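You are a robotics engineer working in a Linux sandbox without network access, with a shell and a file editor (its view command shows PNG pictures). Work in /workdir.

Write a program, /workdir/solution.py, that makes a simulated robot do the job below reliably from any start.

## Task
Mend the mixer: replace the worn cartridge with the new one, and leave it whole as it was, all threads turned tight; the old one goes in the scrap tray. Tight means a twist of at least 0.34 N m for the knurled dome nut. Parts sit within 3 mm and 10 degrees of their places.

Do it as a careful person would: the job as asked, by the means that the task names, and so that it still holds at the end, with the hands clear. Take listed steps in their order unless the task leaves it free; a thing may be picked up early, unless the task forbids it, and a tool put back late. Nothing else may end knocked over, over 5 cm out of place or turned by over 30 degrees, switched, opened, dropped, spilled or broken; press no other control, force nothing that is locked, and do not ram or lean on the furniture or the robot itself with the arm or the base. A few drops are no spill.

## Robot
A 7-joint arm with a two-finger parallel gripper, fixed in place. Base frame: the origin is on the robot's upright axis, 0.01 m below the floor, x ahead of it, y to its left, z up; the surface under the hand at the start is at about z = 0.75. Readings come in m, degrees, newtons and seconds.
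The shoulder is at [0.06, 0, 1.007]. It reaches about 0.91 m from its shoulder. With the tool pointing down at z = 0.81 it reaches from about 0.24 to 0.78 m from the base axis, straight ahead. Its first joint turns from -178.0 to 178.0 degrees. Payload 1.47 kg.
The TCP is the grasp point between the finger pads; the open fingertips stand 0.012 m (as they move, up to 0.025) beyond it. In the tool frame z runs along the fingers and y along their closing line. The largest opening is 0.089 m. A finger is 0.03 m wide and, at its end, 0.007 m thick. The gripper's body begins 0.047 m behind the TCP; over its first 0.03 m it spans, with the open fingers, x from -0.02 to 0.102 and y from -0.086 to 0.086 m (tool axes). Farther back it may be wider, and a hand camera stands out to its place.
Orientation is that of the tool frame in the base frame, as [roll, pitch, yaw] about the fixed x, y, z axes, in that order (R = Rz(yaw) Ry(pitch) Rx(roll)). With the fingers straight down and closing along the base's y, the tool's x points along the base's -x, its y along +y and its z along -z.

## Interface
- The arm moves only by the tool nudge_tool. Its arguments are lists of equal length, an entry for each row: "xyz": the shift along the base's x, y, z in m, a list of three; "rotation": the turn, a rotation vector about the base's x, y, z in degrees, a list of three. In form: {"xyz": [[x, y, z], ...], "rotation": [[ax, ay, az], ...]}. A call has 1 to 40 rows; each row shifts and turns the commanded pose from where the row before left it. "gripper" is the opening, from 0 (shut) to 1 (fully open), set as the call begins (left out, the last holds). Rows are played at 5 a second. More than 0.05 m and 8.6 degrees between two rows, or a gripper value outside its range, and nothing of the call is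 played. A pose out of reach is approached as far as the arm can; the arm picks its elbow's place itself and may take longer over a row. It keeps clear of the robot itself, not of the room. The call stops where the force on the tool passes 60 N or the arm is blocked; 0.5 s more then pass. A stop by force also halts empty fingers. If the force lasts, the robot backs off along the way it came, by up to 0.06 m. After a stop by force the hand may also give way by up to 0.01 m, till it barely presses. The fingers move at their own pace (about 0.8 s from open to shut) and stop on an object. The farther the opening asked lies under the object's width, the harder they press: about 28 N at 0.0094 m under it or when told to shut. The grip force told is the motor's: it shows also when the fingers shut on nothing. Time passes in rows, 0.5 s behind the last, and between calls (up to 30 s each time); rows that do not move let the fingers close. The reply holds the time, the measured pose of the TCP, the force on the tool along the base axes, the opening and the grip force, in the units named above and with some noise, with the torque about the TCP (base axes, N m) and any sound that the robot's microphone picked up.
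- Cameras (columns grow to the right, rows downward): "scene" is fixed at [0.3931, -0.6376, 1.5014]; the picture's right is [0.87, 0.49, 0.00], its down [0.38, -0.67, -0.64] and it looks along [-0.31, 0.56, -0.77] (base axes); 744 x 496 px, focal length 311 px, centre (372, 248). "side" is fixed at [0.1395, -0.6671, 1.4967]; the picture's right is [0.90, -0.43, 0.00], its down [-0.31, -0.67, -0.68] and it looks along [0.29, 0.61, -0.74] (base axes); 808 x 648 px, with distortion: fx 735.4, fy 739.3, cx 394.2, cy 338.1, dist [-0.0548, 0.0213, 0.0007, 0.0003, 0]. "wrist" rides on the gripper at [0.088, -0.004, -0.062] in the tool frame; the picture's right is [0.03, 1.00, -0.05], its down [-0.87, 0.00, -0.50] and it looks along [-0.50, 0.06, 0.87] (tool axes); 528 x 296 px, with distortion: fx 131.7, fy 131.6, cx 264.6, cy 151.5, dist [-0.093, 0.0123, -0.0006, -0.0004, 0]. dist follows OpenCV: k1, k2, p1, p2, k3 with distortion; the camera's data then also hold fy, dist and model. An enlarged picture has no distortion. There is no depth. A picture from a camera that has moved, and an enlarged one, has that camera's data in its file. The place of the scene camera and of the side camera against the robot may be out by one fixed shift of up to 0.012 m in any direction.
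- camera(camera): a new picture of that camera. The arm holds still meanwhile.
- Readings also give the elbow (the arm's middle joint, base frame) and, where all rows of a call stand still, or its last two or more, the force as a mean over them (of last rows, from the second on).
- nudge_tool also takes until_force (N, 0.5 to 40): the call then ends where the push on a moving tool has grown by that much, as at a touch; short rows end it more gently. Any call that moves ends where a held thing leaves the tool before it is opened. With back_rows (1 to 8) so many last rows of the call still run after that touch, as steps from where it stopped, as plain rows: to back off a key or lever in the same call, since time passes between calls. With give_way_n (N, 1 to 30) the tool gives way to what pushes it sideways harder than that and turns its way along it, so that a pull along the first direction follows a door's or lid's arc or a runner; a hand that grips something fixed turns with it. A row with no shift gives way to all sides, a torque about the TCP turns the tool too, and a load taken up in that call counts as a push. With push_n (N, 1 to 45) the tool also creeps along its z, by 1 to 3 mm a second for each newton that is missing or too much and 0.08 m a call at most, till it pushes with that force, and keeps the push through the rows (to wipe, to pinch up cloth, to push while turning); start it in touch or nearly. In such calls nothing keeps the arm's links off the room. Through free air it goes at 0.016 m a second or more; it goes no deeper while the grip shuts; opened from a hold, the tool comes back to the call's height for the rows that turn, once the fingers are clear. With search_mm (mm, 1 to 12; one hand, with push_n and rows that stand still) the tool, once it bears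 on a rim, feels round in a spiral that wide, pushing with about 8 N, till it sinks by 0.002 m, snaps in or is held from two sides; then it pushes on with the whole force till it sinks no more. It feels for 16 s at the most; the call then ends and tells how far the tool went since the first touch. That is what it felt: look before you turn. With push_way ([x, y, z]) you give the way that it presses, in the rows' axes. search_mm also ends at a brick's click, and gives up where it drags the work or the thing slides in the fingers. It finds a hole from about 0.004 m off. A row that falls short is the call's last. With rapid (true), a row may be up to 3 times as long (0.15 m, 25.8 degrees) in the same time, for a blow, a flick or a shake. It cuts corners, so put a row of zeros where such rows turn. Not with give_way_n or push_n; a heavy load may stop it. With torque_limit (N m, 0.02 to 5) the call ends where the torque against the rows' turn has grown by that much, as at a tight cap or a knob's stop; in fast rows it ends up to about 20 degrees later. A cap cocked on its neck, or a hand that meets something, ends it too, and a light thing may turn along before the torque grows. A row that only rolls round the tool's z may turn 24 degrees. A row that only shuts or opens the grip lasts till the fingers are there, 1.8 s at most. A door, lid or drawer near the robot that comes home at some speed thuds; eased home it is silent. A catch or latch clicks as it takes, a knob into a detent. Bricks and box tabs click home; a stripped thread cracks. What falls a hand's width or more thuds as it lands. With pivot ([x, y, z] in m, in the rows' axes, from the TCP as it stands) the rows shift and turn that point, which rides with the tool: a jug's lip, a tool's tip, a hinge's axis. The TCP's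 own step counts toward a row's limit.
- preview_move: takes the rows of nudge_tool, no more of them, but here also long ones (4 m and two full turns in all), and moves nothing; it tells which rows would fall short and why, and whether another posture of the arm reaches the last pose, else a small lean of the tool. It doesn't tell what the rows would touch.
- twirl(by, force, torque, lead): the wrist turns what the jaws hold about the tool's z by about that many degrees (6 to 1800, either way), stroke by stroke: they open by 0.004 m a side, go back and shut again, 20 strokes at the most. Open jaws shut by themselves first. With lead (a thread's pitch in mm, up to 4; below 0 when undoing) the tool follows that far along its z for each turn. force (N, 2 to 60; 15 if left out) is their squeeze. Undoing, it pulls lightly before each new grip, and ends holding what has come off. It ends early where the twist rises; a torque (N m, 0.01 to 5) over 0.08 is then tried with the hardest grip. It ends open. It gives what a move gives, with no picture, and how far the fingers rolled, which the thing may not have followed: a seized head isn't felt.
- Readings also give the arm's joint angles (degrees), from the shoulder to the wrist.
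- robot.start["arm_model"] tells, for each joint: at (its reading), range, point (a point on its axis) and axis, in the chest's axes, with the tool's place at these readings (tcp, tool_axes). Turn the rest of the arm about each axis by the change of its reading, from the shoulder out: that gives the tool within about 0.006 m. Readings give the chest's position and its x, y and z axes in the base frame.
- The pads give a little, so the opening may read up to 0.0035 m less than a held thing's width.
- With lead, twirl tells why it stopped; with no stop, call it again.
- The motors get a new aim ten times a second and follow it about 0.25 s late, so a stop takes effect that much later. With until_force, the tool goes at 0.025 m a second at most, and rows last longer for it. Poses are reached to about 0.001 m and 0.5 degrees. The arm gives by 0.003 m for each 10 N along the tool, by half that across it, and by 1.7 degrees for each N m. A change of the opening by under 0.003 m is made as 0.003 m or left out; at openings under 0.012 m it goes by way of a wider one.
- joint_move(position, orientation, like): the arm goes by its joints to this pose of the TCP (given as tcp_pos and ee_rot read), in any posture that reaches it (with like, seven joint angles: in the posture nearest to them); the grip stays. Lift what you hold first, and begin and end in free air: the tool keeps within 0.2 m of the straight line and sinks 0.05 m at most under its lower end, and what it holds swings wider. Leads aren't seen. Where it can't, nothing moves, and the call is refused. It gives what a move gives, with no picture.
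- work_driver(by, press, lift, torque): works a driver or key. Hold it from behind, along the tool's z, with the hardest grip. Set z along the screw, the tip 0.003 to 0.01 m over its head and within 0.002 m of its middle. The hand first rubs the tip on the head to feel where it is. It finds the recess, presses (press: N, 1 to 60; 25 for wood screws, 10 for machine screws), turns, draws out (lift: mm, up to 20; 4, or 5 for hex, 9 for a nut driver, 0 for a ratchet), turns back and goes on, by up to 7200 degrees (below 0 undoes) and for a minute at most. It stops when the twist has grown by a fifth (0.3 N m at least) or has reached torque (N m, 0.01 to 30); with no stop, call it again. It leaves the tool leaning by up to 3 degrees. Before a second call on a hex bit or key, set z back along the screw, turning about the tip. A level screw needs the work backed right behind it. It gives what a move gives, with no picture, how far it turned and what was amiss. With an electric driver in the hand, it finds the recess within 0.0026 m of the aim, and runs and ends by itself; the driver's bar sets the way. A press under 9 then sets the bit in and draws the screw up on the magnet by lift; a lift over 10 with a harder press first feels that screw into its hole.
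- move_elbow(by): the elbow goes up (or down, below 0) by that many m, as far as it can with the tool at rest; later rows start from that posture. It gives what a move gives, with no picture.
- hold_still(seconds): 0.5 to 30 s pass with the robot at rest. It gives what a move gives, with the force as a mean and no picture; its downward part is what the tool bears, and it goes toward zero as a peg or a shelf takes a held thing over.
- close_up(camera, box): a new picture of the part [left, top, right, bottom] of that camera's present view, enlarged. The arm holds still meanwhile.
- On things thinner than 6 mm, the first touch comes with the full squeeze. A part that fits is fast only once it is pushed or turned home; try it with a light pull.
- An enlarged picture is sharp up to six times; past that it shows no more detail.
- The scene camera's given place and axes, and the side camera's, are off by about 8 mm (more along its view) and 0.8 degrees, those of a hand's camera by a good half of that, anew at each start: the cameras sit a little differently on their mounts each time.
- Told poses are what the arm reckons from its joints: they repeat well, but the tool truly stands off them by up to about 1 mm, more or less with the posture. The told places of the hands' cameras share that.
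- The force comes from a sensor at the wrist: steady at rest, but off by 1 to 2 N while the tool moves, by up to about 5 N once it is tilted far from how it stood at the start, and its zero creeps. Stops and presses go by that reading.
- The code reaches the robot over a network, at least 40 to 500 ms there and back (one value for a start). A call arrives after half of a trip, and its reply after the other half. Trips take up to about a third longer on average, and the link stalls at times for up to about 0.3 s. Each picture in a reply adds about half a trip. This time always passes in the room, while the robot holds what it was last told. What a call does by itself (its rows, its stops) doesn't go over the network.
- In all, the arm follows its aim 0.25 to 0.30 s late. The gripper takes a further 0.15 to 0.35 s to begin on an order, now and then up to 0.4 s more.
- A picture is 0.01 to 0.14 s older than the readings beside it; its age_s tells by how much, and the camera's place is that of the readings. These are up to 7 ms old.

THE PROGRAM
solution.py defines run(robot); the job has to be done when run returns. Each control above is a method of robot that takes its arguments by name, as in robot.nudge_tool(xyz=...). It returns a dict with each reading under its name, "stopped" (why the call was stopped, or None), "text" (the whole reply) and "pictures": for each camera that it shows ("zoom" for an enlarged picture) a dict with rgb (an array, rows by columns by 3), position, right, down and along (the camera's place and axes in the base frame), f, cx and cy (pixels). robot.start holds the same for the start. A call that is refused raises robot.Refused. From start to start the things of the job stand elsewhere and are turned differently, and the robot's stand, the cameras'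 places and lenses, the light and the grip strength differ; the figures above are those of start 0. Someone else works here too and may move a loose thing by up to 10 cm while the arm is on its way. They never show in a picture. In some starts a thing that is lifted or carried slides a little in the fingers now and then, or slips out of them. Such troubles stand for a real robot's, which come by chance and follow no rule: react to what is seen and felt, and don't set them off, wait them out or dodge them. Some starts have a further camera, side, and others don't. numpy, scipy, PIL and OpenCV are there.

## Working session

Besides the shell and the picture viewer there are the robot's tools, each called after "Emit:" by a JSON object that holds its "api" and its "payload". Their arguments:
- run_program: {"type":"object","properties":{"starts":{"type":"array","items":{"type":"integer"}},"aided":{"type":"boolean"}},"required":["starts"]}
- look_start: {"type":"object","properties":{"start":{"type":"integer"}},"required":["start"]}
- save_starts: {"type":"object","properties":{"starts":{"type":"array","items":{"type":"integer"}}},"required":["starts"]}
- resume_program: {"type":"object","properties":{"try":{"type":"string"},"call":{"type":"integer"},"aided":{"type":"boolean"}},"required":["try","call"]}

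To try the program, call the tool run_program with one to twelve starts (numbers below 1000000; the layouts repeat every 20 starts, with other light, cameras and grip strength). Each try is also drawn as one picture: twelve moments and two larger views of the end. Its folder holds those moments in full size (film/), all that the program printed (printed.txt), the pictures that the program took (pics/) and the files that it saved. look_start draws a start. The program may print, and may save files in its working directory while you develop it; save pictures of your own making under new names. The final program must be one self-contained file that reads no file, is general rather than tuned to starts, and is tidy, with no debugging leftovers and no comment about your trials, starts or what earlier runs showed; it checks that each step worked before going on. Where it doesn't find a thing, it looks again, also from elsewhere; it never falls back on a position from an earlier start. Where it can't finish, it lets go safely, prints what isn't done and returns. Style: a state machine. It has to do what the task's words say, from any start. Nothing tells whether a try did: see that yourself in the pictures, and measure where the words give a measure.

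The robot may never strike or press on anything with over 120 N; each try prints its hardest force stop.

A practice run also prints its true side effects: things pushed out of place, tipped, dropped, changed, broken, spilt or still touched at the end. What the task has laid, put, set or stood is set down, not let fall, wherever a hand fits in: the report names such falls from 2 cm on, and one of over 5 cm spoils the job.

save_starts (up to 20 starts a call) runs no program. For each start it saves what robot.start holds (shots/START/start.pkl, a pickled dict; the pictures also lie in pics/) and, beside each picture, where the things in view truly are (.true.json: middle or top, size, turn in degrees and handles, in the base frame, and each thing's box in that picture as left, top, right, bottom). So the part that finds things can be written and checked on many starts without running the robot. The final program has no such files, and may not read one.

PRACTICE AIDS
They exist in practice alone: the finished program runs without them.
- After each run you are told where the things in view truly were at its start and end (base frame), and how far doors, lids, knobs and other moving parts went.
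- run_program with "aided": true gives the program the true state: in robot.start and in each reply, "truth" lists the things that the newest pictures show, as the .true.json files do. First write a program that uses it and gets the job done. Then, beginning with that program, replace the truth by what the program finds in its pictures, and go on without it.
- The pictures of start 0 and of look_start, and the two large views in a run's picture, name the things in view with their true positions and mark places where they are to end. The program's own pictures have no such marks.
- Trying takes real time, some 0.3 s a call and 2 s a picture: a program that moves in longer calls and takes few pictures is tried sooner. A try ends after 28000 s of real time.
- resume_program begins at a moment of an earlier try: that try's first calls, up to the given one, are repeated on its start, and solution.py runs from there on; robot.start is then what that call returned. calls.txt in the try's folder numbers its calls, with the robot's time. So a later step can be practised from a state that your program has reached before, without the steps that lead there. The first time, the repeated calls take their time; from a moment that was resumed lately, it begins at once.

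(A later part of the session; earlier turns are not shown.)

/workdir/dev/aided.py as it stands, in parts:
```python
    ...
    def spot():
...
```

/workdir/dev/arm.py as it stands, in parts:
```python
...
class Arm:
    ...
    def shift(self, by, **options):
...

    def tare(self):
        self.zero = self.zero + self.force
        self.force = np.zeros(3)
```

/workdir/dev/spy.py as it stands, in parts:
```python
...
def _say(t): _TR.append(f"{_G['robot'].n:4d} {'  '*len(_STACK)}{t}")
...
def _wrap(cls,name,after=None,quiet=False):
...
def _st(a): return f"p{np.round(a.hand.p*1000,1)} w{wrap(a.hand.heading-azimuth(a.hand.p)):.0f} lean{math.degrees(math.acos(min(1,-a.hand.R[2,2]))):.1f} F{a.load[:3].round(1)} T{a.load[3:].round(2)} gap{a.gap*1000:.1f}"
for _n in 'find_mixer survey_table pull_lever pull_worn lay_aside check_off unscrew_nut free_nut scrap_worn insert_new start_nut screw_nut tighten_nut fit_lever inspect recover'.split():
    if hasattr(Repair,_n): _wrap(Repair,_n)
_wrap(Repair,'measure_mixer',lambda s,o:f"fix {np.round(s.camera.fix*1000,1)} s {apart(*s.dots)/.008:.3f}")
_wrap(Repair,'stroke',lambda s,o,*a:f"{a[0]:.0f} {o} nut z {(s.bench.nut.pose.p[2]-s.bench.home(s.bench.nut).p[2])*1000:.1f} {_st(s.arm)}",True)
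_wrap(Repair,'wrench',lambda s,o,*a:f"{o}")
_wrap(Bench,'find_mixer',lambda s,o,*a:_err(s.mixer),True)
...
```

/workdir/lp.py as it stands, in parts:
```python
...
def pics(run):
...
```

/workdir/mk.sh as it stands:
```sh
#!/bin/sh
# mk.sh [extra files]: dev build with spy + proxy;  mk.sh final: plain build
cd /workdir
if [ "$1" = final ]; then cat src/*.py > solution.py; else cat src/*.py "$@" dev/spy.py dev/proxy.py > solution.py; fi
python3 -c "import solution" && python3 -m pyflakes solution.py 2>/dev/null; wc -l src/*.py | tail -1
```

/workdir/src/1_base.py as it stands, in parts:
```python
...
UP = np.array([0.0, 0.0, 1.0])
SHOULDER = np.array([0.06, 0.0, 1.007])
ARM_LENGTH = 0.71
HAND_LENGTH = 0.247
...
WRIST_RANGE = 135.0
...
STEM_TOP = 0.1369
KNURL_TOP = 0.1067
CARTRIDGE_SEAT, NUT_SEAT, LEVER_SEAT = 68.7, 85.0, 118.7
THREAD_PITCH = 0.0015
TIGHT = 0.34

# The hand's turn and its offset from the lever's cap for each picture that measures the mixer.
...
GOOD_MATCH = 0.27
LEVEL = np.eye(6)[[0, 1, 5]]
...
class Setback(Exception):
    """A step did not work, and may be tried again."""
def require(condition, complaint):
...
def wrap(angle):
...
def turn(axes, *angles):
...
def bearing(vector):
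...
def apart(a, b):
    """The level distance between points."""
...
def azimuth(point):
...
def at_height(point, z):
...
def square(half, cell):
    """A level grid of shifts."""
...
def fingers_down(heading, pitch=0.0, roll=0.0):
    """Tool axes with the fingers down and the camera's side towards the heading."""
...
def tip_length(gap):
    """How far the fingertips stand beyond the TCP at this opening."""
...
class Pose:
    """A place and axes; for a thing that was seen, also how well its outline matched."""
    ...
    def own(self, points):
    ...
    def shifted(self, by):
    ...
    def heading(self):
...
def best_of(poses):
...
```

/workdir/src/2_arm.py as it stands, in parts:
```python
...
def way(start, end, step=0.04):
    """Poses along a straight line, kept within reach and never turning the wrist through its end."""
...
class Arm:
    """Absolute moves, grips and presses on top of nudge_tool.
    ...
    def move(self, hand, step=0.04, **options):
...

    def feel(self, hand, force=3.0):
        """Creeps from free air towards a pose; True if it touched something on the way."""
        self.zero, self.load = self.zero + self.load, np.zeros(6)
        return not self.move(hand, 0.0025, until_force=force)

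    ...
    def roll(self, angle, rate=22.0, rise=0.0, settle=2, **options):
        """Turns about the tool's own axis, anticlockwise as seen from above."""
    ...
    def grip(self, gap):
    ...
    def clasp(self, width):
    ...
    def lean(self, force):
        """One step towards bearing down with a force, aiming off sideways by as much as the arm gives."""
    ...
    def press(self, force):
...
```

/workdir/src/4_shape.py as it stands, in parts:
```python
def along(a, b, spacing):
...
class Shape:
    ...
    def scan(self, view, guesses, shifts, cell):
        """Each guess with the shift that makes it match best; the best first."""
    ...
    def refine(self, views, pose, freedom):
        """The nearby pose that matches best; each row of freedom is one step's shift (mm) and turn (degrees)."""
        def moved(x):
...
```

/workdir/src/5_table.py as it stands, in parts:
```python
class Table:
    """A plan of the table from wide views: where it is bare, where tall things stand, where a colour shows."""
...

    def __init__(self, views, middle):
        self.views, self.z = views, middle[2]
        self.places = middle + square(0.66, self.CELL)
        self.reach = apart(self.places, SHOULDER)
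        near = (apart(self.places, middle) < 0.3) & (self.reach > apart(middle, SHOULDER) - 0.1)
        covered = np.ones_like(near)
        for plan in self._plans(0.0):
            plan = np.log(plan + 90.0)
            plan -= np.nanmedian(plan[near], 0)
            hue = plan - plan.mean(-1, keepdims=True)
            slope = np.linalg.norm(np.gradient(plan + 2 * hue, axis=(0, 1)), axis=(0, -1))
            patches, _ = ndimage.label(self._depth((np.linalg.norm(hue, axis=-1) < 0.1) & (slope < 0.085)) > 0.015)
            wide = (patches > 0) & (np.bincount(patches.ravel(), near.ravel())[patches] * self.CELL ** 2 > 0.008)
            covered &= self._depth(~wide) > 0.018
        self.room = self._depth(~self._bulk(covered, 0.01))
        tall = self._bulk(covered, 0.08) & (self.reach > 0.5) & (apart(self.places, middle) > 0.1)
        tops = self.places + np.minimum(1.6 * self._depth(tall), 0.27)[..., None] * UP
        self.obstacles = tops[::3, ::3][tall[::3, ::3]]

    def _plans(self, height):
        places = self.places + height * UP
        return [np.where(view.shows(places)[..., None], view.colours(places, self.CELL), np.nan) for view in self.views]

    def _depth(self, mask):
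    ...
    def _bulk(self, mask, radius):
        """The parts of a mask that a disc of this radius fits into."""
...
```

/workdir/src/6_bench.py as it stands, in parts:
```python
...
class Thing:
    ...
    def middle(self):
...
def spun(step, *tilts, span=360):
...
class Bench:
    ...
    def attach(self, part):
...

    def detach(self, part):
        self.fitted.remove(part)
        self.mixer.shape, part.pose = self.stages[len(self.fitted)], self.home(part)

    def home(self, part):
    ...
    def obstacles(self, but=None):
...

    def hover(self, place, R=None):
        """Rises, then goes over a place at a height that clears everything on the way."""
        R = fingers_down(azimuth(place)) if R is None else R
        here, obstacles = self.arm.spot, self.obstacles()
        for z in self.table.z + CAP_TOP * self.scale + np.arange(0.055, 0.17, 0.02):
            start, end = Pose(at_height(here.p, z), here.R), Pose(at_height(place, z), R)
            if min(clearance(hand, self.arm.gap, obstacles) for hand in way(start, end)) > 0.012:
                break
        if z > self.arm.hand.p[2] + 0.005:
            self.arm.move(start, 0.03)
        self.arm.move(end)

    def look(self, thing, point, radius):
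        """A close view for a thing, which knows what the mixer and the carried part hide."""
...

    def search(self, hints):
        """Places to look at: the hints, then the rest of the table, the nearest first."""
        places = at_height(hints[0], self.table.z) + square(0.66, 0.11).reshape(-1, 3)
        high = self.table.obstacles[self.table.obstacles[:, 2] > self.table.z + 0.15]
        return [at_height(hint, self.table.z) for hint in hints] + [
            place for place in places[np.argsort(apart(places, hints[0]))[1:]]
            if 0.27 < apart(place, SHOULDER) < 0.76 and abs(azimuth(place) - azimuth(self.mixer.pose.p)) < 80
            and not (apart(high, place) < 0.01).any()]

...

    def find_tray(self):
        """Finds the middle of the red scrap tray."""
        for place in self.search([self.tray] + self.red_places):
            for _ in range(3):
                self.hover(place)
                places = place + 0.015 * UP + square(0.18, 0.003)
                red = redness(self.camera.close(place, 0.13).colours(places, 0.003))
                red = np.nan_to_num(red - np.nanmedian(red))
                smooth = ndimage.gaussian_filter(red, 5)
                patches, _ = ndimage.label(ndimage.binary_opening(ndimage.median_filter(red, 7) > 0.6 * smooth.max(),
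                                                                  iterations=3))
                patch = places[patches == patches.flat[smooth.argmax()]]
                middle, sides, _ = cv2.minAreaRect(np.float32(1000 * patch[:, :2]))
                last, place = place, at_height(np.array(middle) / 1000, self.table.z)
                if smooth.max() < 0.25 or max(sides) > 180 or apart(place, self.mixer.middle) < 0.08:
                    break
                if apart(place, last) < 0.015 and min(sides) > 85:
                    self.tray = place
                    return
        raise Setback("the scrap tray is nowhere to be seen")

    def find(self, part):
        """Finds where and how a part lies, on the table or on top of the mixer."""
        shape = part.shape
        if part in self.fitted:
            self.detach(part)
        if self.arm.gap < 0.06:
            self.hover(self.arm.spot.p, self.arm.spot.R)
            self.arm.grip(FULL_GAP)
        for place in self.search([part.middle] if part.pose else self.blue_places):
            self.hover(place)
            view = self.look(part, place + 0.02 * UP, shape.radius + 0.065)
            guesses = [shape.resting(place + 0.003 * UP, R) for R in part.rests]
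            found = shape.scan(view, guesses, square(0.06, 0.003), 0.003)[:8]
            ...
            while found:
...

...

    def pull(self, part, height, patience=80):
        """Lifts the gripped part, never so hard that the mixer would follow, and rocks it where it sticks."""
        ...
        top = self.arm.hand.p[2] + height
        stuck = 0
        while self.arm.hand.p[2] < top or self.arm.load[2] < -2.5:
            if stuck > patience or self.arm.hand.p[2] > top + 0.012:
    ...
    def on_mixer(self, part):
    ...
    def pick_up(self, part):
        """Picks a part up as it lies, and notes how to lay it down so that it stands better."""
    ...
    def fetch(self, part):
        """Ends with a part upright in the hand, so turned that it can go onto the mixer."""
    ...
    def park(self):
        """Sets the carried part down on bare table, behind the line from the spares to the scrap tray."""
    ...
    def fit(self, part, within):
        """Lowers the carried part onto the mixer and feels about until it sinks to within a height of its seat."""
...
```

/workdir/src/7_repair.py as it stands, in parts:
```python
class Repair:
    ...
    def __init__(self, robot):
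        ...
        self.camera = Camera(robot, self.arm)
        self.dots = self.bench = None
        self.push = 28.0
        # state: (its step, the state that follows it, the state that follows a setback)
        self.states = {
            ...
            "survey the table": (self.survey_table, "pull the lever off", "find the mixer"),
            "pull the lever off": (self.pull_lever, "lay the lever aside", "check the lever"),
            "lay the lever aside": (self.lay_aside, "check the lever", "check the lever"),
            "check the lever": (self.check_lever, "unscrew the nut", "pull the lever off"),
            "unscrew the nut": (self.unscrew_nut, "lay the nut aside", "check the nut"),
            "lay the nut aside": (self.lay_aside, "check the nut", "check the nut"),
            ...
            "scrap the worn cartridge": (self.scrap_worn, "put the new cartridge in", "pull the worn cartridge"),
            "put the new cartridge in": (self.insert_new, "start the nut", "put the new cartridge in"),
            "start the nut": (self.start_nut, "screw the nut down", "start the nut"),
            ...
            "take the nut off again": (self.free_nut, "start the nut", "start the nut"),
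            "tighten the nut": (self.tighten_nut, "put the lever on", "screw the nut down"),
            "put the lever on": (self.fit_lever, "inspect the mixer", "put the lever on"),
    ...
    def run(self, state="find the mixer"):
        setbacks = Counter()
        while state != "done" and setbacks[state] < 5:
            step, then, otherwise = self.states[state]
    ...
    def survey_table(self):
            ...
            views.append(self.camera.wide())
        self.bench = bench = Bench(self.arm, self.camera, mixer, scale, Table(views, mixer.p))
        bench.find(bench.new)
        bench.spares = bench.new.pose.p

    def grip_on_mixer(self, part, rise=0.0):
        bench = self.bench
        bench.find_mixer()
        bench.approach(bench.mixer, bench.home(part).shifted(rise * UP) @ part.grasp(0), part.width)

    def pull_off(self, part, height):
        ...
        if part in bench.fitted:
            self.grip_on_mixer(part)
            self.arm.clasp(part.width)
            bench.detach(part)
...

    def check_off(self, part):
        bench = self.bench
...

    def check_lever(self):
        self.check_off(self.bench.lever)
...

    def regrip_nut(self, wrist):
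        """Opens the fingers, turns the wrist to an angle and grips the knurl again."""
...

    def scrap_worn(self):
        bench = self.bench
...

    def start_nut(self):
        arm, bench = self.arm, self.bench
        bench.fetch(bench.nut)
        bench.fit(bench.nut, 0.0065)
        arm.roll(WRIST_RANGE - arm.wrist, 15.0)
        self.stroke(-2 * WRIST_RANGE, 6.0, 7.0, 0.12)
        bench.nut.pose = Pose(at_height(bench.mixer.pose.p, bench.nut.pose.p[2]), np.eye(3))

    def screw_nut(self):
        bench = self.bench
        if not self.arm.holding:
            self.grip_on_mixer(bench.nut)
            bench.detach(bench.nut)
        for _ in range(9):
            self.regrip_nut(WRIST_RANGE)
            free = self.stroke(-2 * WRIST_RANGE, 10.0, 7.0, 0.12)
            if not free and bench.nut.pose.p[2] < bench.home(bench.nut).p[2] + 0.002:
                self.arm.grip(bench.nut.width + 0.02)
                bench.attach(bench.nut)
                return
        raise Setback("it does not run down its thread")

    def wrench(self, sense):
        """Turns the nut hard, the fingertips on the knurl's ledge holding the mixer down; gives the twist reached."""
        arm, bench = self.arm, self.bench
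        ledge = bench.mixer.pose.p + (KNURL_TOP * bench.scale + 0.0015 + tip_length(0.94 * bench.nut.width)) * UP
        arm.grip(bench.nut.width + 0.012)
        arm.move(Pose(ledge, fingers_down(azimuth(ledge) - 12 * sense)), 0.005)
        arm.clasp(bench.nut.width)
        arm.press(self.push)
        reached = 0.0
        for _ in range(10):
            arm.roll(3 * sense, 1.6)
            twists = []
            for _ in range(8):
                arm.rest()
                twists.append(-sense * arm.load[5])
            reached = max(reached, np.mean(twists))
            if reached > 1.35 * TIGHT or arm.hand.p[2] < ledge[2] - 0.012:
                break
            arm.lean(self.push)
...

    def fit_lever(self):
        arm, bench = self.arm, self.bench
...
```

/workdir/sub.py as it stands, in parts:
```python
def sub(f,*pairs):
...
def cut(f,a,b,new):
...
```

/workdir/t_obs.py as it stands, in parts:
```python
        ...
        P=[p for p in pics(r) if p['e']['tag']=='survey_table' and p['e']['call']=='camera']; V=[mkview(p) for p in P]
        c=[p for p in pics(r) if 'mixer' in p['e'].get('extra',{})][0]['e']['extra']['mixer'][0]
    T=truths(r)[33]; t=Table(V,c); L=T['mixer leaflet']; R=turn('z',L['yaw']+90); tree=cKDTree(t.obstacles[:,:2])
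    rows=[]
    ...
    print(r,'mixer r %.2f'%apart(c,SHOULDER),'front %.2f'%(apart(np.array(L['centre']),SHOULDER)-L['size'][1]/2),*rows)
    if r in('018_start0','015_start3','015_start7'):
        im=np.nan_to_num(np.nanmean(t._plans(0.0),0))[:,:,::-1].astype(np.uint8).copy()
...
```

View /workdir/o.png

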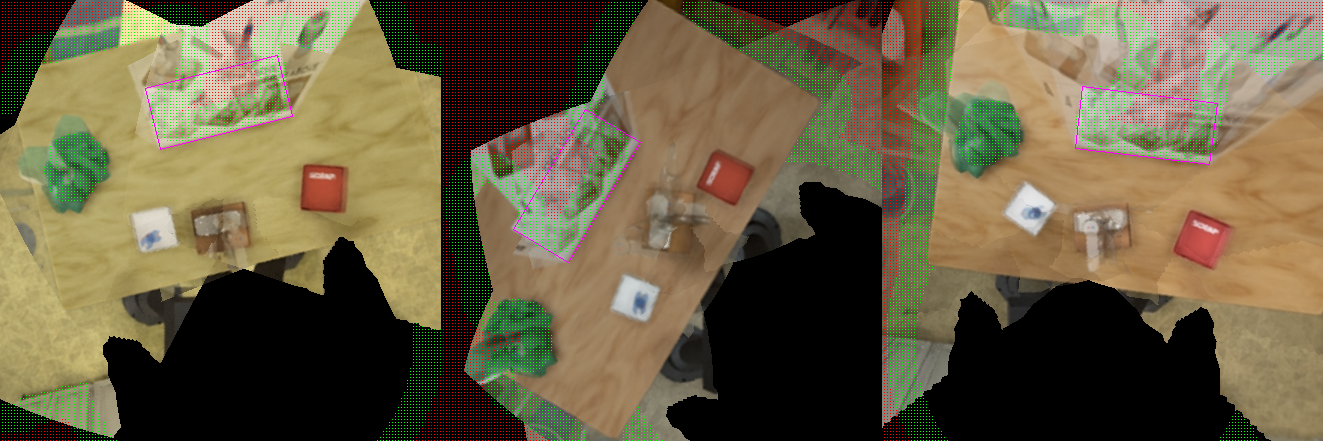

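```bash
cd /workdir && cat sub.py && python3 - <<'E'
from sub import *
sub('src/1_base.py',("ARM_LENGTH = 0.71","ARM_LENGTH = 0.703"),("KNURL_TOP = 0.1067\n","KNURL_GRIP = 0.0915\n"),
("TIGHT = 0.34\n","""THREAD_LENGTH = 0.0045
TIGHT = 0.34

# Ways to hold the mixer down by its nut while that is turned hard: the fingertips' height and the push.
HOLDS = [(0.096, 12.0), (0.108, 26.0), (0.098, 17.0), (0.108, 36.0)]
"""))
sub('src/5_table.py',("def __init__(self, views, middle):\n        self.views, self.z = views, middle[2]","def __init__(self, views, mixer):\n        middle, away = mixer.p, mixer.R[:2, 0]\n        self.views, self.z = views, middle[2]"))
cut('src/5_table.py',"        tall = self._bulk","    def _plans","""        tall = self._depth(~self._bulk(covered & (mixer.own(self.places)[..., 0] > 0.06), 0.08)) < 0.03
        behind = sum(0.01 * ndimage.shift(tall, away * far / self.CELL, order=0) for far in np.arange(0.03, 0.2, 0.01))
        tops = self.places + 1.6 * behind[..., None] * UP
        self.obstacles = tops[::3, ::3][(tall & (behind > 0))[::3, ::3]]

""")
sub('t_obs.py',("c=[p for p in pics(r) if 'mixer' in p['e'].get('extra',{})][0]['e']['extra']['mixer'][0]","c,R=[p for p in pics(r) if 'mixer' in p['e'].get('extra',{})][0]['e']['extra']['mixer']; h=bearing(R[:,0])"),("Table(V,c)","Table(V,Pose(c,turn('z',h)))"))
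E
cat src/5_table.py | sed -n 20,32p; python3 t_obs.py 2>&1 | grep -v -i "warn\|nanmean"
```

```text
def sub(f,*pairs):
    s=open(f).read()
    for a,b in pairs:
        assert s.count(a)==1,(f,a,s.count(a)); s=s.replace(a,b)
    open(f,'w').write(s)
def cut(f,a,b,new):
    s=open(f).read(); i=s.index(a); j=s.index(b,i+1) if b else len(s); open(f,'w').write(s[:i]+new+s[j:])
            patches, _ = ndimage.label(self._depth((np.linalg.norm(hue, axis=-1) < 0.1) & (slope < 0.085)) > 0.015)
            wide = (patches > 0) & (np.bincount(patches.ravel(), near.ravel())[patches] * self.CELL ** 2 > 0.008)
            covered &= self._depth(~wide) > 0.018
        self.room = self._depth(~self._bulk(covered, 0.01))
        tall = self._depth(~self._bulk(covered & (mixer.own(self.places)[..., 0] > 0.06), 0.08)) < 0.03
        behind = sum(0.01 * ndimage.shift(tall, away * far / self.CELL, order=0) for far in np.arange(0.03, 0.2, 0.01))
        tops = self.places + 1.6 * behind[..., None] * UP
        self.obstacles = tops[::3, ::3][(tall & (behind > 0))[::3, ::3]]

    def _plans(self, height):
        places = self.places + height * UP
        return [np.where(view.shows(places)[..., None], view.colours(places, self.CELL), np.nan) for view in self.views]

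015_start1 mixer r 0.43 front 0.60 [-3  2  2  2 -2] [ 5 10 10 10  8] [11 18 21 21 19]
015_start2 mixer r 0.45 front 0.64 [-3  2  2  2 -3] [ 6 10 11 10  6] [13 19 21 21 19]
015_start3 mixer r 0.35 front 0.61 [-2  2  2 -1 -3] [ 8 11 10 10  5] [18 19 21 19 13]
015_start4 mixer r 0.49 front 0.64 [-3 -1 -1 -1 -2] [ 2  8 10 10  8] [ 8 18 21 21 21]
015_start5 mixer r 0.42 front 0.64 [-3 -1  2  2 -4] [ 8 10 11 10  3] [16 19 19 18 13]
015_start6 mixer r 0.49 front 0.64 [-3  2  2 -1 -3] [ 3 10 10 10  5] [13 19 21 19 14]
015_start7 mixer r 0.50 front 0.66 [-4  2  2  2 -2] [ 2 10 11 11 11] [ 8 16 22 21 22]
015_start8 mixer r 0.49 front 0.68 [-4 -1  2  2 -3] [ 3  8 10 10  6] [11 19 19 19 18]
015_start9 mixer r 0.52 front 0.68 [-2  2  2 -4 -8] [11 13 11  2 -4] [24 26 22 10  2]
015_start10 mixer r 0.52 front 0.61 [-3  2  2 -1 -3] [ 6 10 10  8  5] [16 19 19 19 14]
015_start11 mixer r 0.64 front 0.72 [-2  3  2  2 -2] [ 6 13 10 10  6] [14 22 21 21 18]
015_start12 mixer r 0.66 front 0.75 [-1  2  5  3 -2] [10 11 14 13  5] [19 21 24 21 14]
018_start0 mixer r 0.37 front 0.59 [-2  2  2  2 -2] [ 5 10 10 10  8] [14 19 21 21 19]
018_start1 mixer r 0.43 front 0.60 [-3  2 -1 -1 -2] [ 5 10 10 10  8] [11 18 21 21 19]
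```

View /workdir/o.png

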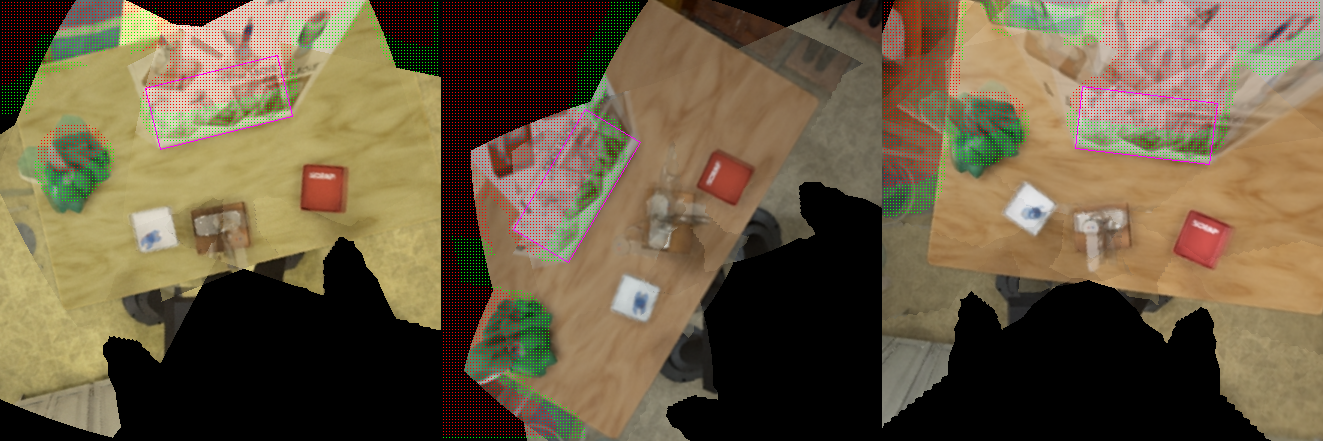

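```bash
cd /workdir && python3 - <<'E'
from sub import *
sub('src/5_table.py',("np.arange(0.03, 0.2, 0.01))","np.arange(0.03, 0.17, 0.01))"),("1.6 * behind","2.0 * behind"))
sub('t_obs.py',("('018_start0','015_start3','015_start7')","('015_start9','015_start12','015_start4')"))
E
python3 t_obs.py 2>&1 | grep "start9"
```

```text
015_start9 mixer r 0.52 front 0.68 [-2  2  2 -4 -8] [14 16 14  2 -4] [30 30 28 12  2]
```

View /workdir/o.png

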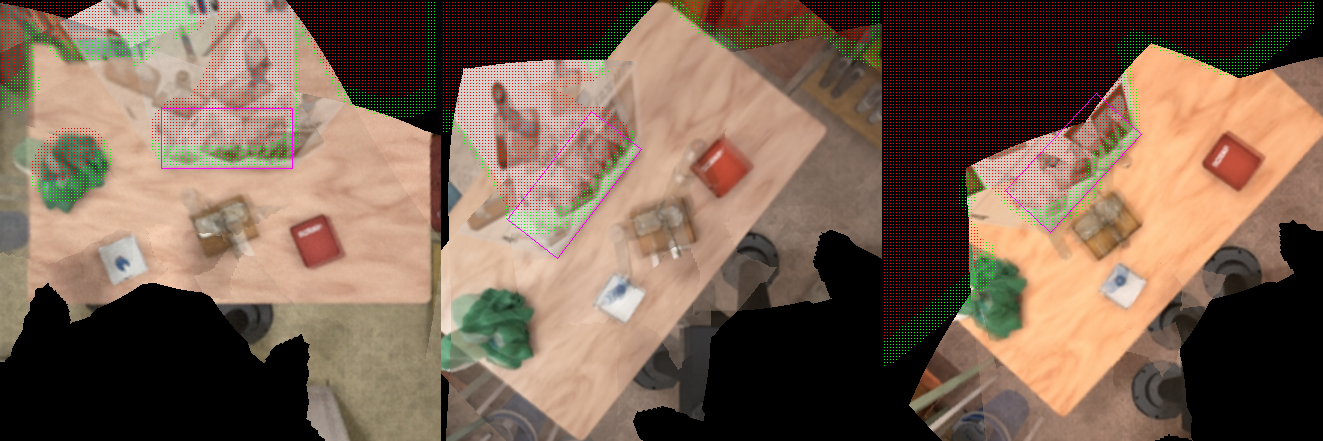

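```bash
cd /workdir && python3 - <<'E'
from sub import *
f='src/6_bench.py'
sub(f,('''    def hover(self, place, R=None):
        """Rises, then goes over a place at a height that clears everything on the way."""''','''    def hover(self, place, R=None, lowest=0.055):
        """Rises, then goes over a place at a height above the mixer that clears everything on the way."""'''),
("np.arange(0.055, 0.17, 0.02)","np.arange(lowest, 0.17, 0.02)"))
cut(f,"    def search(self","    def find_tray",'''    def search(self, hints, span):
        """Places to look at, and from how high: the hints, then the table round them, the nearest first."""
        for hint in hints:
            yield at_height(hint, self.table.z), 0.055
        places = at_height(hints[0], self.table.z) + square(span, 0.11).reshape(-1, 3)
        high = self.table.obstacles[self.table.obstacles[:, 2] > self.table.z + 0.12]
        for place in places[np.argsort(apart(places, hints[0]))]:
            if (0.27 < apart(place, SHOULDER) < 0.76 and abs(azimuth(place) - azimuth(self.mixer.pose.p)) < 80
                    and not (apart(high, place) < 0.01).any()):
                yield place, 0.145

    def find_mixer(self, angle=0.0):
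        """Finds where the mixer now stands, and ends over it with the hand turned by an angle from its heading."""
        mixer, shape = self.mixer, self.mixer.shape
        for place, height in self.search([mixer.pose.p], 0.11):
            pose = Pose(place, mixer.pose.R)
            for lowest in (height, 0.055, 0.055):
                self.hover(pose.p, fingers_down(pose.heading + angle), lowest)
                view = self.look(mixer, pose.p + 0.07 * UP, 0.095)
                found = shape.scan(view, [Pose(pose.p, R) for R in spun(5, pose.R)], square(0.06, 0.003), 0.003)
                last, pose = pose, best_of(shape.refine([view], guess, LEVEL) for guess in [pose] + found[:2])
                if pose.match < GOOD_MATCH:
                    break
                if apart(pose.p, last.p) < 0.012 and lowest < 0.1:
                    mixer.pose = pose
                    return
        raise Setback("the mixer is nowhere to be seen")

''')
sub(f,('''        for place in self.search([self.tray] + self.red_places):
            for _ in range(3):
                self.hover(place)
''','''        for place, height in self.search([self.tray] + self.red_places, 0.11):
            for lowest in (height, 0.055, 0.055):
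                self.hover(place, None, lowest)
'''),('''        for place in self.search([part.middle] if part.pose else self.blue_places):
            self.hover(place)
''','''        for place, height in self.search([part.middle] if part.pose else self.blue_places, 0.66):
            self.hover(place, None, height)
'''),
("def pull(self, part, height, patience=80):","def pull(self, part, height):"),
("        stuck = 0\n","        stuck, patience = 0, 0 if part is self.nut else 80\n"))
f='src/7_repair.py'
cut(f,'            "start the nut"','            "put the lever on"','''            "start the nut": (self.start_nut, "screw the nut down", "check the nut is down"),
            "screw the nut down": (self.screw_nut, "check the nut is down", "check the nut is down"),
            "check the nut is down": (self.check_down, "tighten the nut", "take the nut off again"),
            "take the nut off again": (self.free_nut, "start the nut", "screw the nut down"),
            "tighten the nut": (self.tighten_nut, "straighten the mixer", "screw the nut down"),
            "straighten the mixer": (self.straighten, "put the lever on", "tighten the nut"),
''')
s=open(f).read().replace('"check the lever"','"check the lever is off"').replace('"check the nut"','"check the nut is off"'); open(f,'w').write(s)
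sub(f,("        self.dots = self.bench = None\n        self.push = 28.0\n","        self.dots = self.bench = self.heading = None\n        self.hold = 0\n"),
("setbacks[state] < 5","setbacks[state] < 8"),
("Table(views, mixer.p))\n","Table(views, mixer))\n        self.heading = mixer.heading\n"),
("    def grip_on_mixer(self, part, rise=0.0):","    def reach_round(self, part):"),("bench.home(part).shifted(rise * UP) @","bench.home(part) @"),("            self.grip_on_mixer(part)\n","            self.reach_round(part)\n"))
cut(f,"    def check_off","    def check_lever",'''    def locate(self, part):
        """Looks for a part, and gives its distance from its seat."""
        bench = self.bench
        bench.find(part)
        off = part.pose.p - bench.home(part).p
        if np.linalg.norm(off) > 0.0065:
            return math.inf
        bench.attach(part)
        return off[2]

    def check_off(self, part):
        require(self.locate(part) == math.inf and not self.bench.on_mixer(part), "it is still on the mixer")

''')
cut(f,"    def regrip_nut","    def scrap_worn",'''    def check_down(self):
        require(self.locate(self.bench.nut) < 0.002, "it is not")

    def grip_nut(self, wrist, tips=KNURL_GRIP):
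        """Opens the fingers, turns the wrist to an angle and grips the nut with the fingertips at a height."""
        arm, bench, width = self.arm, self.bench, self.bench.nut.width
        arm.grip(width + 0.012)
        arm.roll(wrist - arm.wrist)
        place = bench.mixer.pose.p + (tips * bench.scale + tip_length(width)) * UP
        arm.move(Pose(place, fingers_down(arm.spot.heading)), 0.005)
        arm.tare()
        arm.clasp(width)

    def stroke(self, angle, push, rate, limit):
        """Turns the gripped nut while bearing down on it; False where the twist rose to the limit."""
        self.arm.press(push)
        free = self.arm.roll(angle, rate, THREAD_PITCH * angle / 360, torque_limit=limit)
        self.arm.press(0.0)
        return free

    def unscrew_nut(self):
        bench, nut = self.bench, self.bench.nut
        if nut not in bench.fitted:
            bench.pick_up(nut)
            return
        self.reach_round(nut)
        self.grip_nut(-WRIST_RANGE)
        self.stroke(20, 12.0, 2.0, 1.0)
        for _ in range(9):
            self.grip_nut(-WRIST_RANGE)
            require(self.stroke(2 * WRIST_RANGE, 1.0, 15.0, 0.2), "it is still tight")
            bench.detach(nut, THREAD_LENGTH)
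            if bench.pull(nut, 0.008):
                return
            bench.attach(nut)
        raise Setback("it does not come off")

    def free_nut(self):
        bench = self.bench
        if bench.nut in bench.fitted:
            self.unscrew_nut()
            bench.park()

''')
cut(f,"    def start_nut","    def fit_lever",'''    def start_nut(self):
        bench = self.bench
        bench.fetch(bench.nut)
        bench.fit(bench.nut, THREAD_LENGTH + 0.002)
        bench.attach(bench.nut)
        self.stroke(min(-WRIST_RANGE - self.arm.wrist, -5), 6.0, 7.0, 0.12)

    def screw_nut(self):
        if not self.arm.holding:
            self.reach_round(self.bench.nut)
        for _ in range(7):
            self.grip_nut(WRIST_RANGE)
            if not self.stroke(-2 * WRIST_RANGE, 8.0, 7.3, 0.12):
                self.arm.grip(self.bench.nut.width + 0.02)
                return
        raise Setback("it does not run down its thread")

    def tighten_nut(self):
        """Turns the nut on in small steps, holding the mixer down by it, until the twist has twice been ample."""
        arm, bench = self.arm, self.bench
        tips, push = HOLDS[self.hold % len(HOLDS)]
        self.reach_round(bench.nut)
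        lowest = arm.spot.p[2]
        self.grip_nut(10, tips)
        arm.press(push)
        twists = [0.0, 0.0]
        while len(twists) < 12 and sorted(twists)[-2] < 1.5 * TIGHT and arm.hand.p[2] > lowest:
            arm.roll(-2.0, settle=0)
            twists.append(arm.load[5])
            if arm.load[2] < push - 2:
                arm.lean(push)
        arm.press(0.0)
        arm.grip(bench.nut.width + 0.02)
        reached = sorted(twists)[-2]
        if reached < 1.15 * TIGHT:
            self.hold += 1
            raise Setback(f"the twist reached only {reached:.2f} N m")
        print(f"The nut is tightened to {reached:.2f} N m.")

    def straighten(self):
        """Turns the mixer back by its tight nut, if it has turned along."""
        self.bench.find_mixer()
        off = wrap(self.heading - self.bench.mixer.pose.heading)
        if abs(off) > 15:
            self.reach_round(self.bench.nut)
            self.grip_nut(-off / 2)
            self.stroke(off, -4.0, 2.0, TIGHT)
            self.tighten_nut()

''')
sub('src/6_bench.py',("    def detach(self, part):","    def detach(self, part, rise=0.0):"),("self.stages[len(self.fitted)], self.home(part)\n","self.stages[len(self.fitted)], self.home(part).shifted(rise * UP)\n"))
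sub('src/2_arm.py',('''    def feel(self, hand, force=3.0):''','''    def tare(self):
        self.zero, self.load = self.zero + self.load, np.zeros(6)

    def feel(self, hand, force=3.0):'''),('''        self.zero, self.load = self.zero + self.load, np.zeros(6)
        return not''','''        self.tare()
        return not'''))
sub('src/7_repair.py',("            self.stroke(off, -4.0, 2.0, TIGHT)\n","            self.stroke(off, -4.0, 2.0, TIGHT)\n            self.arm.grip(self.bench.nut.width + 0.02)\n"))
sub('dev/spy.py',("tighten_nut fit_lever","tighten_nut straighten check_down fit_lever"),
('''f"{a[0]:.0f} {o} nut z {(s.bench.nut.pose.p[2]-s.bench.home(s.bench.nut).p[2])*1000:.1f} {_st(s.arm)}",True)''','''f"{a[0]:.0f} {o} {_yaws()} {_st(s.arm)}",True)'''),
('''_wrap(Repair,'wrench',lambda s,o,*a:f"{o}")''','''_wrap(Repair,'locate',lambda s,o,*a:f"{o*1000:.1f}",True)
def _yaws():
    T=_G['robot'].T
    return f"yaws {wrap(T['knurled dome nut']['yaw']-T['mixer body']['yaw']):.0f}/{T['mixer body']['yaw']:.0f}" if T else ''
_roll=Arm.roll
def _rl(self,angle,*a,**k):
    o=_roll(self,angle,*a,**k)
    if angle==-2: _say(f"twist {self.load[5]:.2f} {_yaws()} z{self.hand.p[2]*1000:.1f} F{self.load[2]:.0f}")
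    return o
Arm.roll=_rl'''))
E
./mk.sh; sed -n 1,45p src/7_repair.py
```

```text
 1273 total


class Repair:
    """The state machine: each state is one step of the job, and checks that it worked."""

    def __init__(self, robot):
        self.robot = robot
        self.arm = Arm(robot)
        self.camera = Camera(robot, self.arm)
        self.dots = self.bench = self.heading = None
        self.hold = 0
        # state: (its step, the state that follows it, the state that follows a setback)
        self.states = {
            "find the mixer": (self.find_mixer, "measure the mixer", "find the mixer"),
            "measure the mixer": (self.measure_mixer, "survey the table", "find the mixer"),
            "survey the table": (self.survey_table, "pull the lever off", "find the mixer"),
            "pull the lever off": (self.pull_lever, "lay the lever aside", "check the lever is off"),
            "lay the lever aside": (self.lay_aside, "check the lever is off", "check the lever is off"),
            "check the lever is off": (self.check_lever, "unscrew the nut", "pull the lever off"),
            "unscrew the nut": (self.unscrew_nut, "lay the nut aside", "check the nut is off"),
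            "lay the nut aside": (self.lay_aside, "check the nut is off", "check the nut is off"),
            "check the nut is off": (self.check_nut, "pull the worn cartridge", "unscrew the nut"),
            "pull the worn cartridge": (self.pull_worn, "scrap the worn cartridge", "pull the worn cartridge"),
            "scrap the worn cartridge": (self.scrap_worn, "put the new cartridge in", "pull the worn cartridge"),
            "put the new cartridge in": (self.insert_new, "start the nut", "put the new cartridge in"),
            "start the nut": (self.start_nut, "screw the nut down", "check the nut is down"),
            "screw the nut down": (self.screw_nut, "check the nut is down", "check the nut is down"),
            "check the nut is down": (self.check_down, "tighten the nut", "take the nut off again"),
            "take the nut off again": (self.free_nut, "start the nut", "screw the nut down"),
            "tighten the nut": (self.tighten_nut, "straighten the mixer", "screw the nut down"),
            "straighten the mixer": (self.straighten, "put the lever on", "tighten the nut"),
            "put the lever on": (self.fit_lever, "inspect the mixer", "put the lever on"),
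            "inspect the mixer": (self.inspect, "done", "inspect the mixer"),
        }

    def run(self, state="find the mixer"):
        setbacks = Counter()
        while state != "done" and setbacks[state] < 8:
            step, then, otherwise = self.states[state]
            try:
                step()
                state = then
            except (Setback, self.robot.Refused) as setback:
                print(f"Could not {state}: {setback}.")
                setbacks[state] += 1
```

Emit:
{"api": "run_program", "payload": {"starts": [0,2,3,4,5,6,9,12], "aided": true}}

```text
start 0: the program ran to its end; ended at 773 s after 397 calls; force stops 0; side effects: none; picture: runs/020_start0/film.png
truly, at the start (base frame, m): mixer body middle [0.395, -0.061, 0.795], turned -86.0 degrees; new cartridge middle [0.449, 0.137, 0.787], turned 7.0 degrees; knurled dome nut middle [0.427, -0.059, 0.849], turned -109.0 degrees; mixer lever middle [0.395, -0.061, 0.884], turned -86.0 degrees; fct scrap top [0.37, -0.351, 0.754], turned -113.0 degrees; white spares tray middle [0.46, 0.155, 0.756], turned -126.0 degrees; mixer leaflet middle [0.711, -0.19, 0.878], turned -97.0 degrees
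truly, at the end (base frame, m): mixer body middle [0.395, -0.06, 0.795], turned -87.0 degrees; new cartridge middle [0.426, -0.059, 0.85], turned -87.0 degrees; knurled dome nut middle [0.427, -0.059, 0.848], turned -130.0 degrees; mixer lever middle [0.395, -0.061, 0.884], turned -87.0 degrees; worn cartridge middle [0.369, -0.35, 0.787], turned -138.0 degrees; fct scrap top [0.37, -0.351, 0.754], turned -113.0 degrees; white spares tray middle [0.46, 0.155, 0.756], turned -126.0 degrees; mixer leaflet middle [0.711, -0.19, 0.878], turned -97.0 degrees; scrap tray middle [0.37, -0.351, 0.762], turned -113.0 degrees
The nut is tightened to 0.54 N m.
Could not put the lever on: it slipped out of the fingers.
The mixer is mended, and the worn cartridge lies in the scrap tray.
calls 397 wall 876

start 2: the program ran to its end; ended at 878 s after 410 calls; force stops 0; side effects: none; picture: runs/020_start2/film.png
truly, at the start (base frame, m): mixer body middle [0.441, 0.184, 0.783], turned -44.0 degrees; new cartridge middle [0.357, 0.388, 0.775], turned 101.0 degrees; knurled dome nut middle [0.464, 0.208, 0.839], turned -44.0 degrees; mixer lever middle [0.441, 0.184, 0.876], turned -44.0 degrees; fct scrap top [0.636, -0.151, 0.74], turned -62.0 degrees
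truly, at the end (base frame, m): mixer body middle [0.44, 0.184, 0.783], turned -43.0 degrees; new cartridge middle [0.462, 0.207, 0.841], turned -43.0 degrees; knurled dome nut middle [0.463, 0.208, 0.839], turned -61.0 degrees; mixer lever middle [0.441, 0.184, 0.876], turned -42.0 degrees; worn cartridge middle [0.634, -0.15, 0.774], turned -105.0 degrees; fct scrap top [0.636, -0.151, 0.74], turned -62.0 degrees; mixer leaflet middle [0.739, 0.295, 0.868], turned -54.0 degrees; white spares tray middle [0.353, 0.38, 0.742], turned -34.0 degrees
The nut is tightened to 0.60 N m.
The mixer is mended, and the worn cartridge lies in the scrap tray.
calls 410 wall 991

start 3: the program ran to its end; ended at 768 s after 384 calls; force stops 0; side effects: none; picture: runs/020_start3/film.png
truly, at the start (base frame, m): mixer body middle [0.375, 0.074, 0.781], turned -81.0 degrees; new cartridge middle [0.354, 0.287, 0.773], turned 167.0 degrees; knurled dome nut middle [0.406, 0.079, 0.836], turned -63.0 degrees; mixer lever middle [0.375, 0.074, 0.87], turned -81.0 degrees; fct scrap top [0.502, -0.224, 0.74], turned -94.0 degrees
truly, at the end (base frame, m): mixer body middle [0.372, 0.077, 0.781], turned -81.0 degrees; new cartridge middle [0.403, 0.082, 0.836], turned -81.0 degrees; knurled dome nut middle [0.404, 0.082, 0.834], turned -51.0 degrees; mixer lever middle [0.373, 0.077, 0.87], turned -81.0 degrees; worn cartridge middle [0.501, -0.223, 0.773], turned -117.0 degrees; fct scrap top [0.502, -0.224, 0.74], turned -94.0 degrees; white spares tray middle [0.379, 0.273, 0.742], turned -79.0 degrees; mixer leaflet middle [0.76, 0.084, 0.865], turned -76.0 degrees; scrap tray middle [0.502, -0.224, 0.747], turned -94.0 degrees
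The nut is tightened to 0.53 N m.
The mixer is mended, and the worn cartridge lies in the scrap tray.
calls 384 wall 924

start 4: the program ran to its end; ended at 627 s after 357 calls; force stops 0; side effects: none; picture: runs/020_start4/film.png
truly, at the start (base frame, m): mixer body middle [0.488, -0.191, 0.783], turned -67.0 degrees; new cartridge middle [0.393, 0.121, 0.775], turned 98.0 degrees; knurled dome nut middle [0.518, -0.179, 0.837], turned -67.0 degrees; mixer lever middle [0.488, -0.191, 0.873], turned -67.0 degrees; fct scrap top [0.452, -0.456, 0.741], turned -67.0 degrees; white spares tray middle [0.399, 0.111, 0.743], turned -68.0 degrees; green t-shirt middle [0.656, 0.262, 0.772], its own corners (two of the hem, then the upper outer ends) [[0.576, 0.266, 0.74], [0.652, 0.284, 0.739], [0.675, 0.163, 0.738], [0.596, 0.334, 0.74]], the middle of its top edge [0.75, 0.21, 0.739], 17% lying open
truly, at the end (base frame, m): mixer body middle [0.488, -0.191, 0.783], turned -67.0 degrees; new cartridge middle [0.393, 0.121, 0.775], turned 98.0 degrees; knurled dome nut middle [0.518, -0.179, 0.837], turned -67.0 degrees; mixer lever middle [0.488, -0.191, 0.873], turned -67.0 degrees; fct scrap top [0.452, -0.456, 0.741], turned -67.0 degrees; mixer leaflet middle [0.763, -0.198, 0.861], turned -90.0 degrees; white spares tray middle [0.399, 0.111, 0.743], turned -68.0 degrees; green t-shirt middle [0.656, 0.262, 0.772], its own corners (two of the hem, then the upper outer ends) [[0.576, 0.266, 0.74], [0.652, 0.284, 0.739], [0.675, 0.163, 0.738], [0.596, 0.334, 0.74]], the middle of its top edge [0.75, 0.21, 0.739], 17% lying open
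Could not survey the table: the new cartridge is nowhere to be seen.
Could not measure the mixer: its cap is not where it was seen.
Could not measure the mixer: its cap is not where it was seen.
Could not measure the mixer: its cap is not where it was seen.
Could not measure the mixer: its cap is not where it was seen.
Could not measure the mixer: its cap is not where it was seen.
Could not measure the mixer: its cap is not where it was seen.
Could not measure the mixer: its cap is not where it was seen.
Could not measure the mixer: its cap is not where it was seen.
Not done: measure the mixer.
Not done: survey the table.
Not done: pull the lever off.
Not done: lay the lever aside.
Not done: check the lever is off.
Not done: unscrew the nut.
Not done: lay the nut aside.
Not done: check the nut is off.
Not done: pull the worn cartridge.
Not done: scrap the worn cartridge.
Not done: put the new cartridge in.
Not done: start the nut.
Not done: screw the nut down.
Not done: check the nut is down.
Not done: tighten the nut.
Not done: straighten the mixer.
Not done: put the lever on.
Not done: inspect the mixer.
calls 357 wall 568

start 5: the program ran to its end; ended at 883 s after 453 calls; force stops 0; side effects: none; picture: runs/020_start5/film.png
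truly, at the start (base frame, m): mixer body middle [0.427, 0.122, 0.79], turned -61.0 degrees; new cartridge middle [0.366, 0.319, 0.782], turned -49.0 degrees; knurled dome nut middle [0.455, 0.137, 0.846], turned -109.0 degrees; mixer lever middle [0.427, 0.122, 0.88], turned -61.0 degrees; fct scrap top [0.668, -0.223, 0.749], turned -90.0 degrees
truly, at the end (base frame, m): mixer body middle [0.425, 0.123, 0.79], turned -63.0 degrees; new cartridge middle [0.453, 0.137, 0.846], turned -64.0 degrees; knurled dome nut middle [0.454, 0.137, 0.844], turned -50.0 degrees; mixer lever middle [0.425, 0.123, 0.88], turned -64.0 degrees; worn cartridge middle [0.665, -0.223, 0.782], turned -110.0 degrees; fct scrap top [0.668, -0.223, 0.749], turned -90.0 degrees; white spares tray middle [0.394, 0.326, 0.75], turned -31.0 degrees; mixer leaflet middle [0.763, 0.2, 0.87], turned -59.0 degrees
Could not tighten the nut: the twist reached only 0.28 N m.
The nut is tightened to 0.54 N m.
The mixer is mended, and the worn cartridge lies in the scrap tray.
calls 453 wall 1041

start 6: the program ran to its end; ended at 1013 s after 454 calls; force stops 0; side effects: none; picture: runs/020_start6/film.png
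truly, at the start (base frame, m): mixer body middle [0.498, 0.127, 0.798], turned -50.0 degrees; new cartridge middle [0.309, 0.296, 0.789], turned 168.0 degrees; knurled dome nut middle [0.523, 0.149, 0.855], turned -50.0 degrees; mixer lever middle [0.498, 0.128, 0.893], turned -50.0 degrees; fct scrap top [0.608, -0.076, 0.754], turned -22.0 degrees; scrap tray middle [0.608, -0.076, 0.761], turned -22.0 degrees; white spares tray middle [0.295, 0.317, 0.756], turned -101.0 degrees
truly, at the end (base frame, m): mixer body middle [0.497, 0.128, 0.798], turned -48.0 degrees; new cartridge middle [0.521, 0.15, 0.856], turned -48.0 degrees; knurled dome nut middle [0.522, 0.151, 0.855], turned -120.0 degrees; mixer lever middle [0.497, 0.128, 0.893], turned -47.0 degrees; worn cartridge middle [0.604, -0.076, 0.789], turned -98.0 degrees; fct scrap top [0.608, -0.076, 0.754], turned -22.0 degrees; mixer leaflet middle [0.702, 0.351, 0.876], turned -53.0 degrees; scrap tray middle [0.608, -0.076, 0.761], turned -22.0 degrees; white spares tray middle [0.295, 0.317, 0.756], turned -101.0 degrees
The nut is tightened to 0.57 N m.
The mixer is mended, and the worn cartridge lies in the scrap tray.
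calls 454 wall 1131

start 9: the program ran to its end; ended at 1361 s after 606 calls; force stops 0; side effects: none; picture: runs/020_start9/film.png
truly, at the start (base frame, m): mixer body middle [0.446, 0.291, 0.778], turned -73.0 degrees; new cartridge middle [0.271, 0.421, 0.769], turned -130.0 degrees; knurled dome nut middle [0.478, 0.301, 0.834], turned -73.0 degrees; mixer lever middle [0.446, 0.291, 0.871], turned -73.0 degrees; fct scrap top [0.628, 0.125, 0.735], turned -46.0 degrees
truly, at the end (base frame, m): mixer body middle [0.444, 0.299, 0.778], turned -81.0 degrees; new cartridge middle [0.476, 0.304, 0.835], turned -81.0 degrees; knurled dome nut middle [0.477, 0.304, 0.834], turned 102.0 degrees; mixer lever middle [0.445, 0.299, 0.871], turned -81.0 degrees; worn cartridge middle [0.626, 0.125, 0.769], turned -78.0 degrees; fct scrap top [0.628, 0.125, 0.735], turned -46.0 degrees; mixer leaflet middle [0.587, 0.564, 0.861], turned -39.0 degrees; scrap tray middle [0.628, 0.125, 0.742], turned -46.0 degrees; white spares tray middle [0.245, 0.425, 0.737], turned -34.0 degrees
Could not lay the lever aside: it slipped out of the fingers.
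Could not tighten the nut: the twist reached only 0.34 N m.
The nut is tightened to 0.52 N m.
The nut is tightened to 0.50 N m.
Could not put the lever on: something is in the way of the fingers.
The mixer is mended, and the worn cartridge lies in the scrap tray.
calls 606 wall 1514

start 12: the program ran to its end; ended at 4379 s after 1824 calls; force stops 0; side effects: none; picture: runs/020_start12/film.png
truly, at the start (base frame, m): mixer body middle [0.479, 0.465, 0.781], turned -51.0 degrees; new cartridge middle [0.325, 0.428, 0.773], turned 68.0 degrees; knurled dome nut middle [0.504, 0.485, 0.835], turned -51.0 degrees; mixer lever middle [0.479, 0.465, 0.871], turned -51.0 degrees; fct scrap top [0.674, 0.097, 0.74], turned -36.0 degrees; white spares tray middle [0.308, 0.422, 0.741], turned -36.0 degrees; scrap tray middle [0.674, 0.097, 0.747], turned -36.0 degrees
truly, at the end (base frame, m): mixer body middle [0.48, 0.466, 0.781], turned -50.0 degrees; new cartridge middle [0.325, 0.428, 0.773], turned 68.0 degrees; knurled dome nut middle [0.443, 0.304, 0.751], turned 64.0 degrees; mixer lever middle [0.564, 0.275, 0.753], turned -61.0 degrees; worn cartridge middle [0.673, 0.096, 0.773], turned -81.0 degrees; fct scrap top [0.674, 0.097, 0.74], turned -36.0 degrees; scrap tray middle [0.674, 0.097, 0.747], turned -36.0 degrees
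Could not survey the table: out of reach, approached as far as the arm can.
Could not survey the table: out of reach, approached as far as the arm can.
Could not survey the table: out of reach, approached as far as the arm can.
Could not put the new cartridge in: out of reach, approached as far as the arm can.
Could not put the new cartridge in: the new cartridge is nowhere to be seen.
Could not put the new cartridge in: the new cartridge is nowhere to be seen.
Could not put the new cartridge in: the new cartridge is nowhere to be seen.
Could not put the new cartridge in: the new cartridge is nowhere to be seen.
Could not put the new cartridge in: the new cartridge is nowhere to be seen.
Could not put the new cartridge in: the new cartridge is nowhere to be seen.
Could not put the new cartridge in: the new cartridge is nowhere to be seen.
Not done: put the new cartridge in.
Not done: start the nut.
Not done: screw the nut down.
Not done: check the nut is down.
Not done: tighten the nut.
Not done: straighten the mixer.
Not done: put the lever on.
Not done: inspect the mixer.
calls 1824 wall 4074
```

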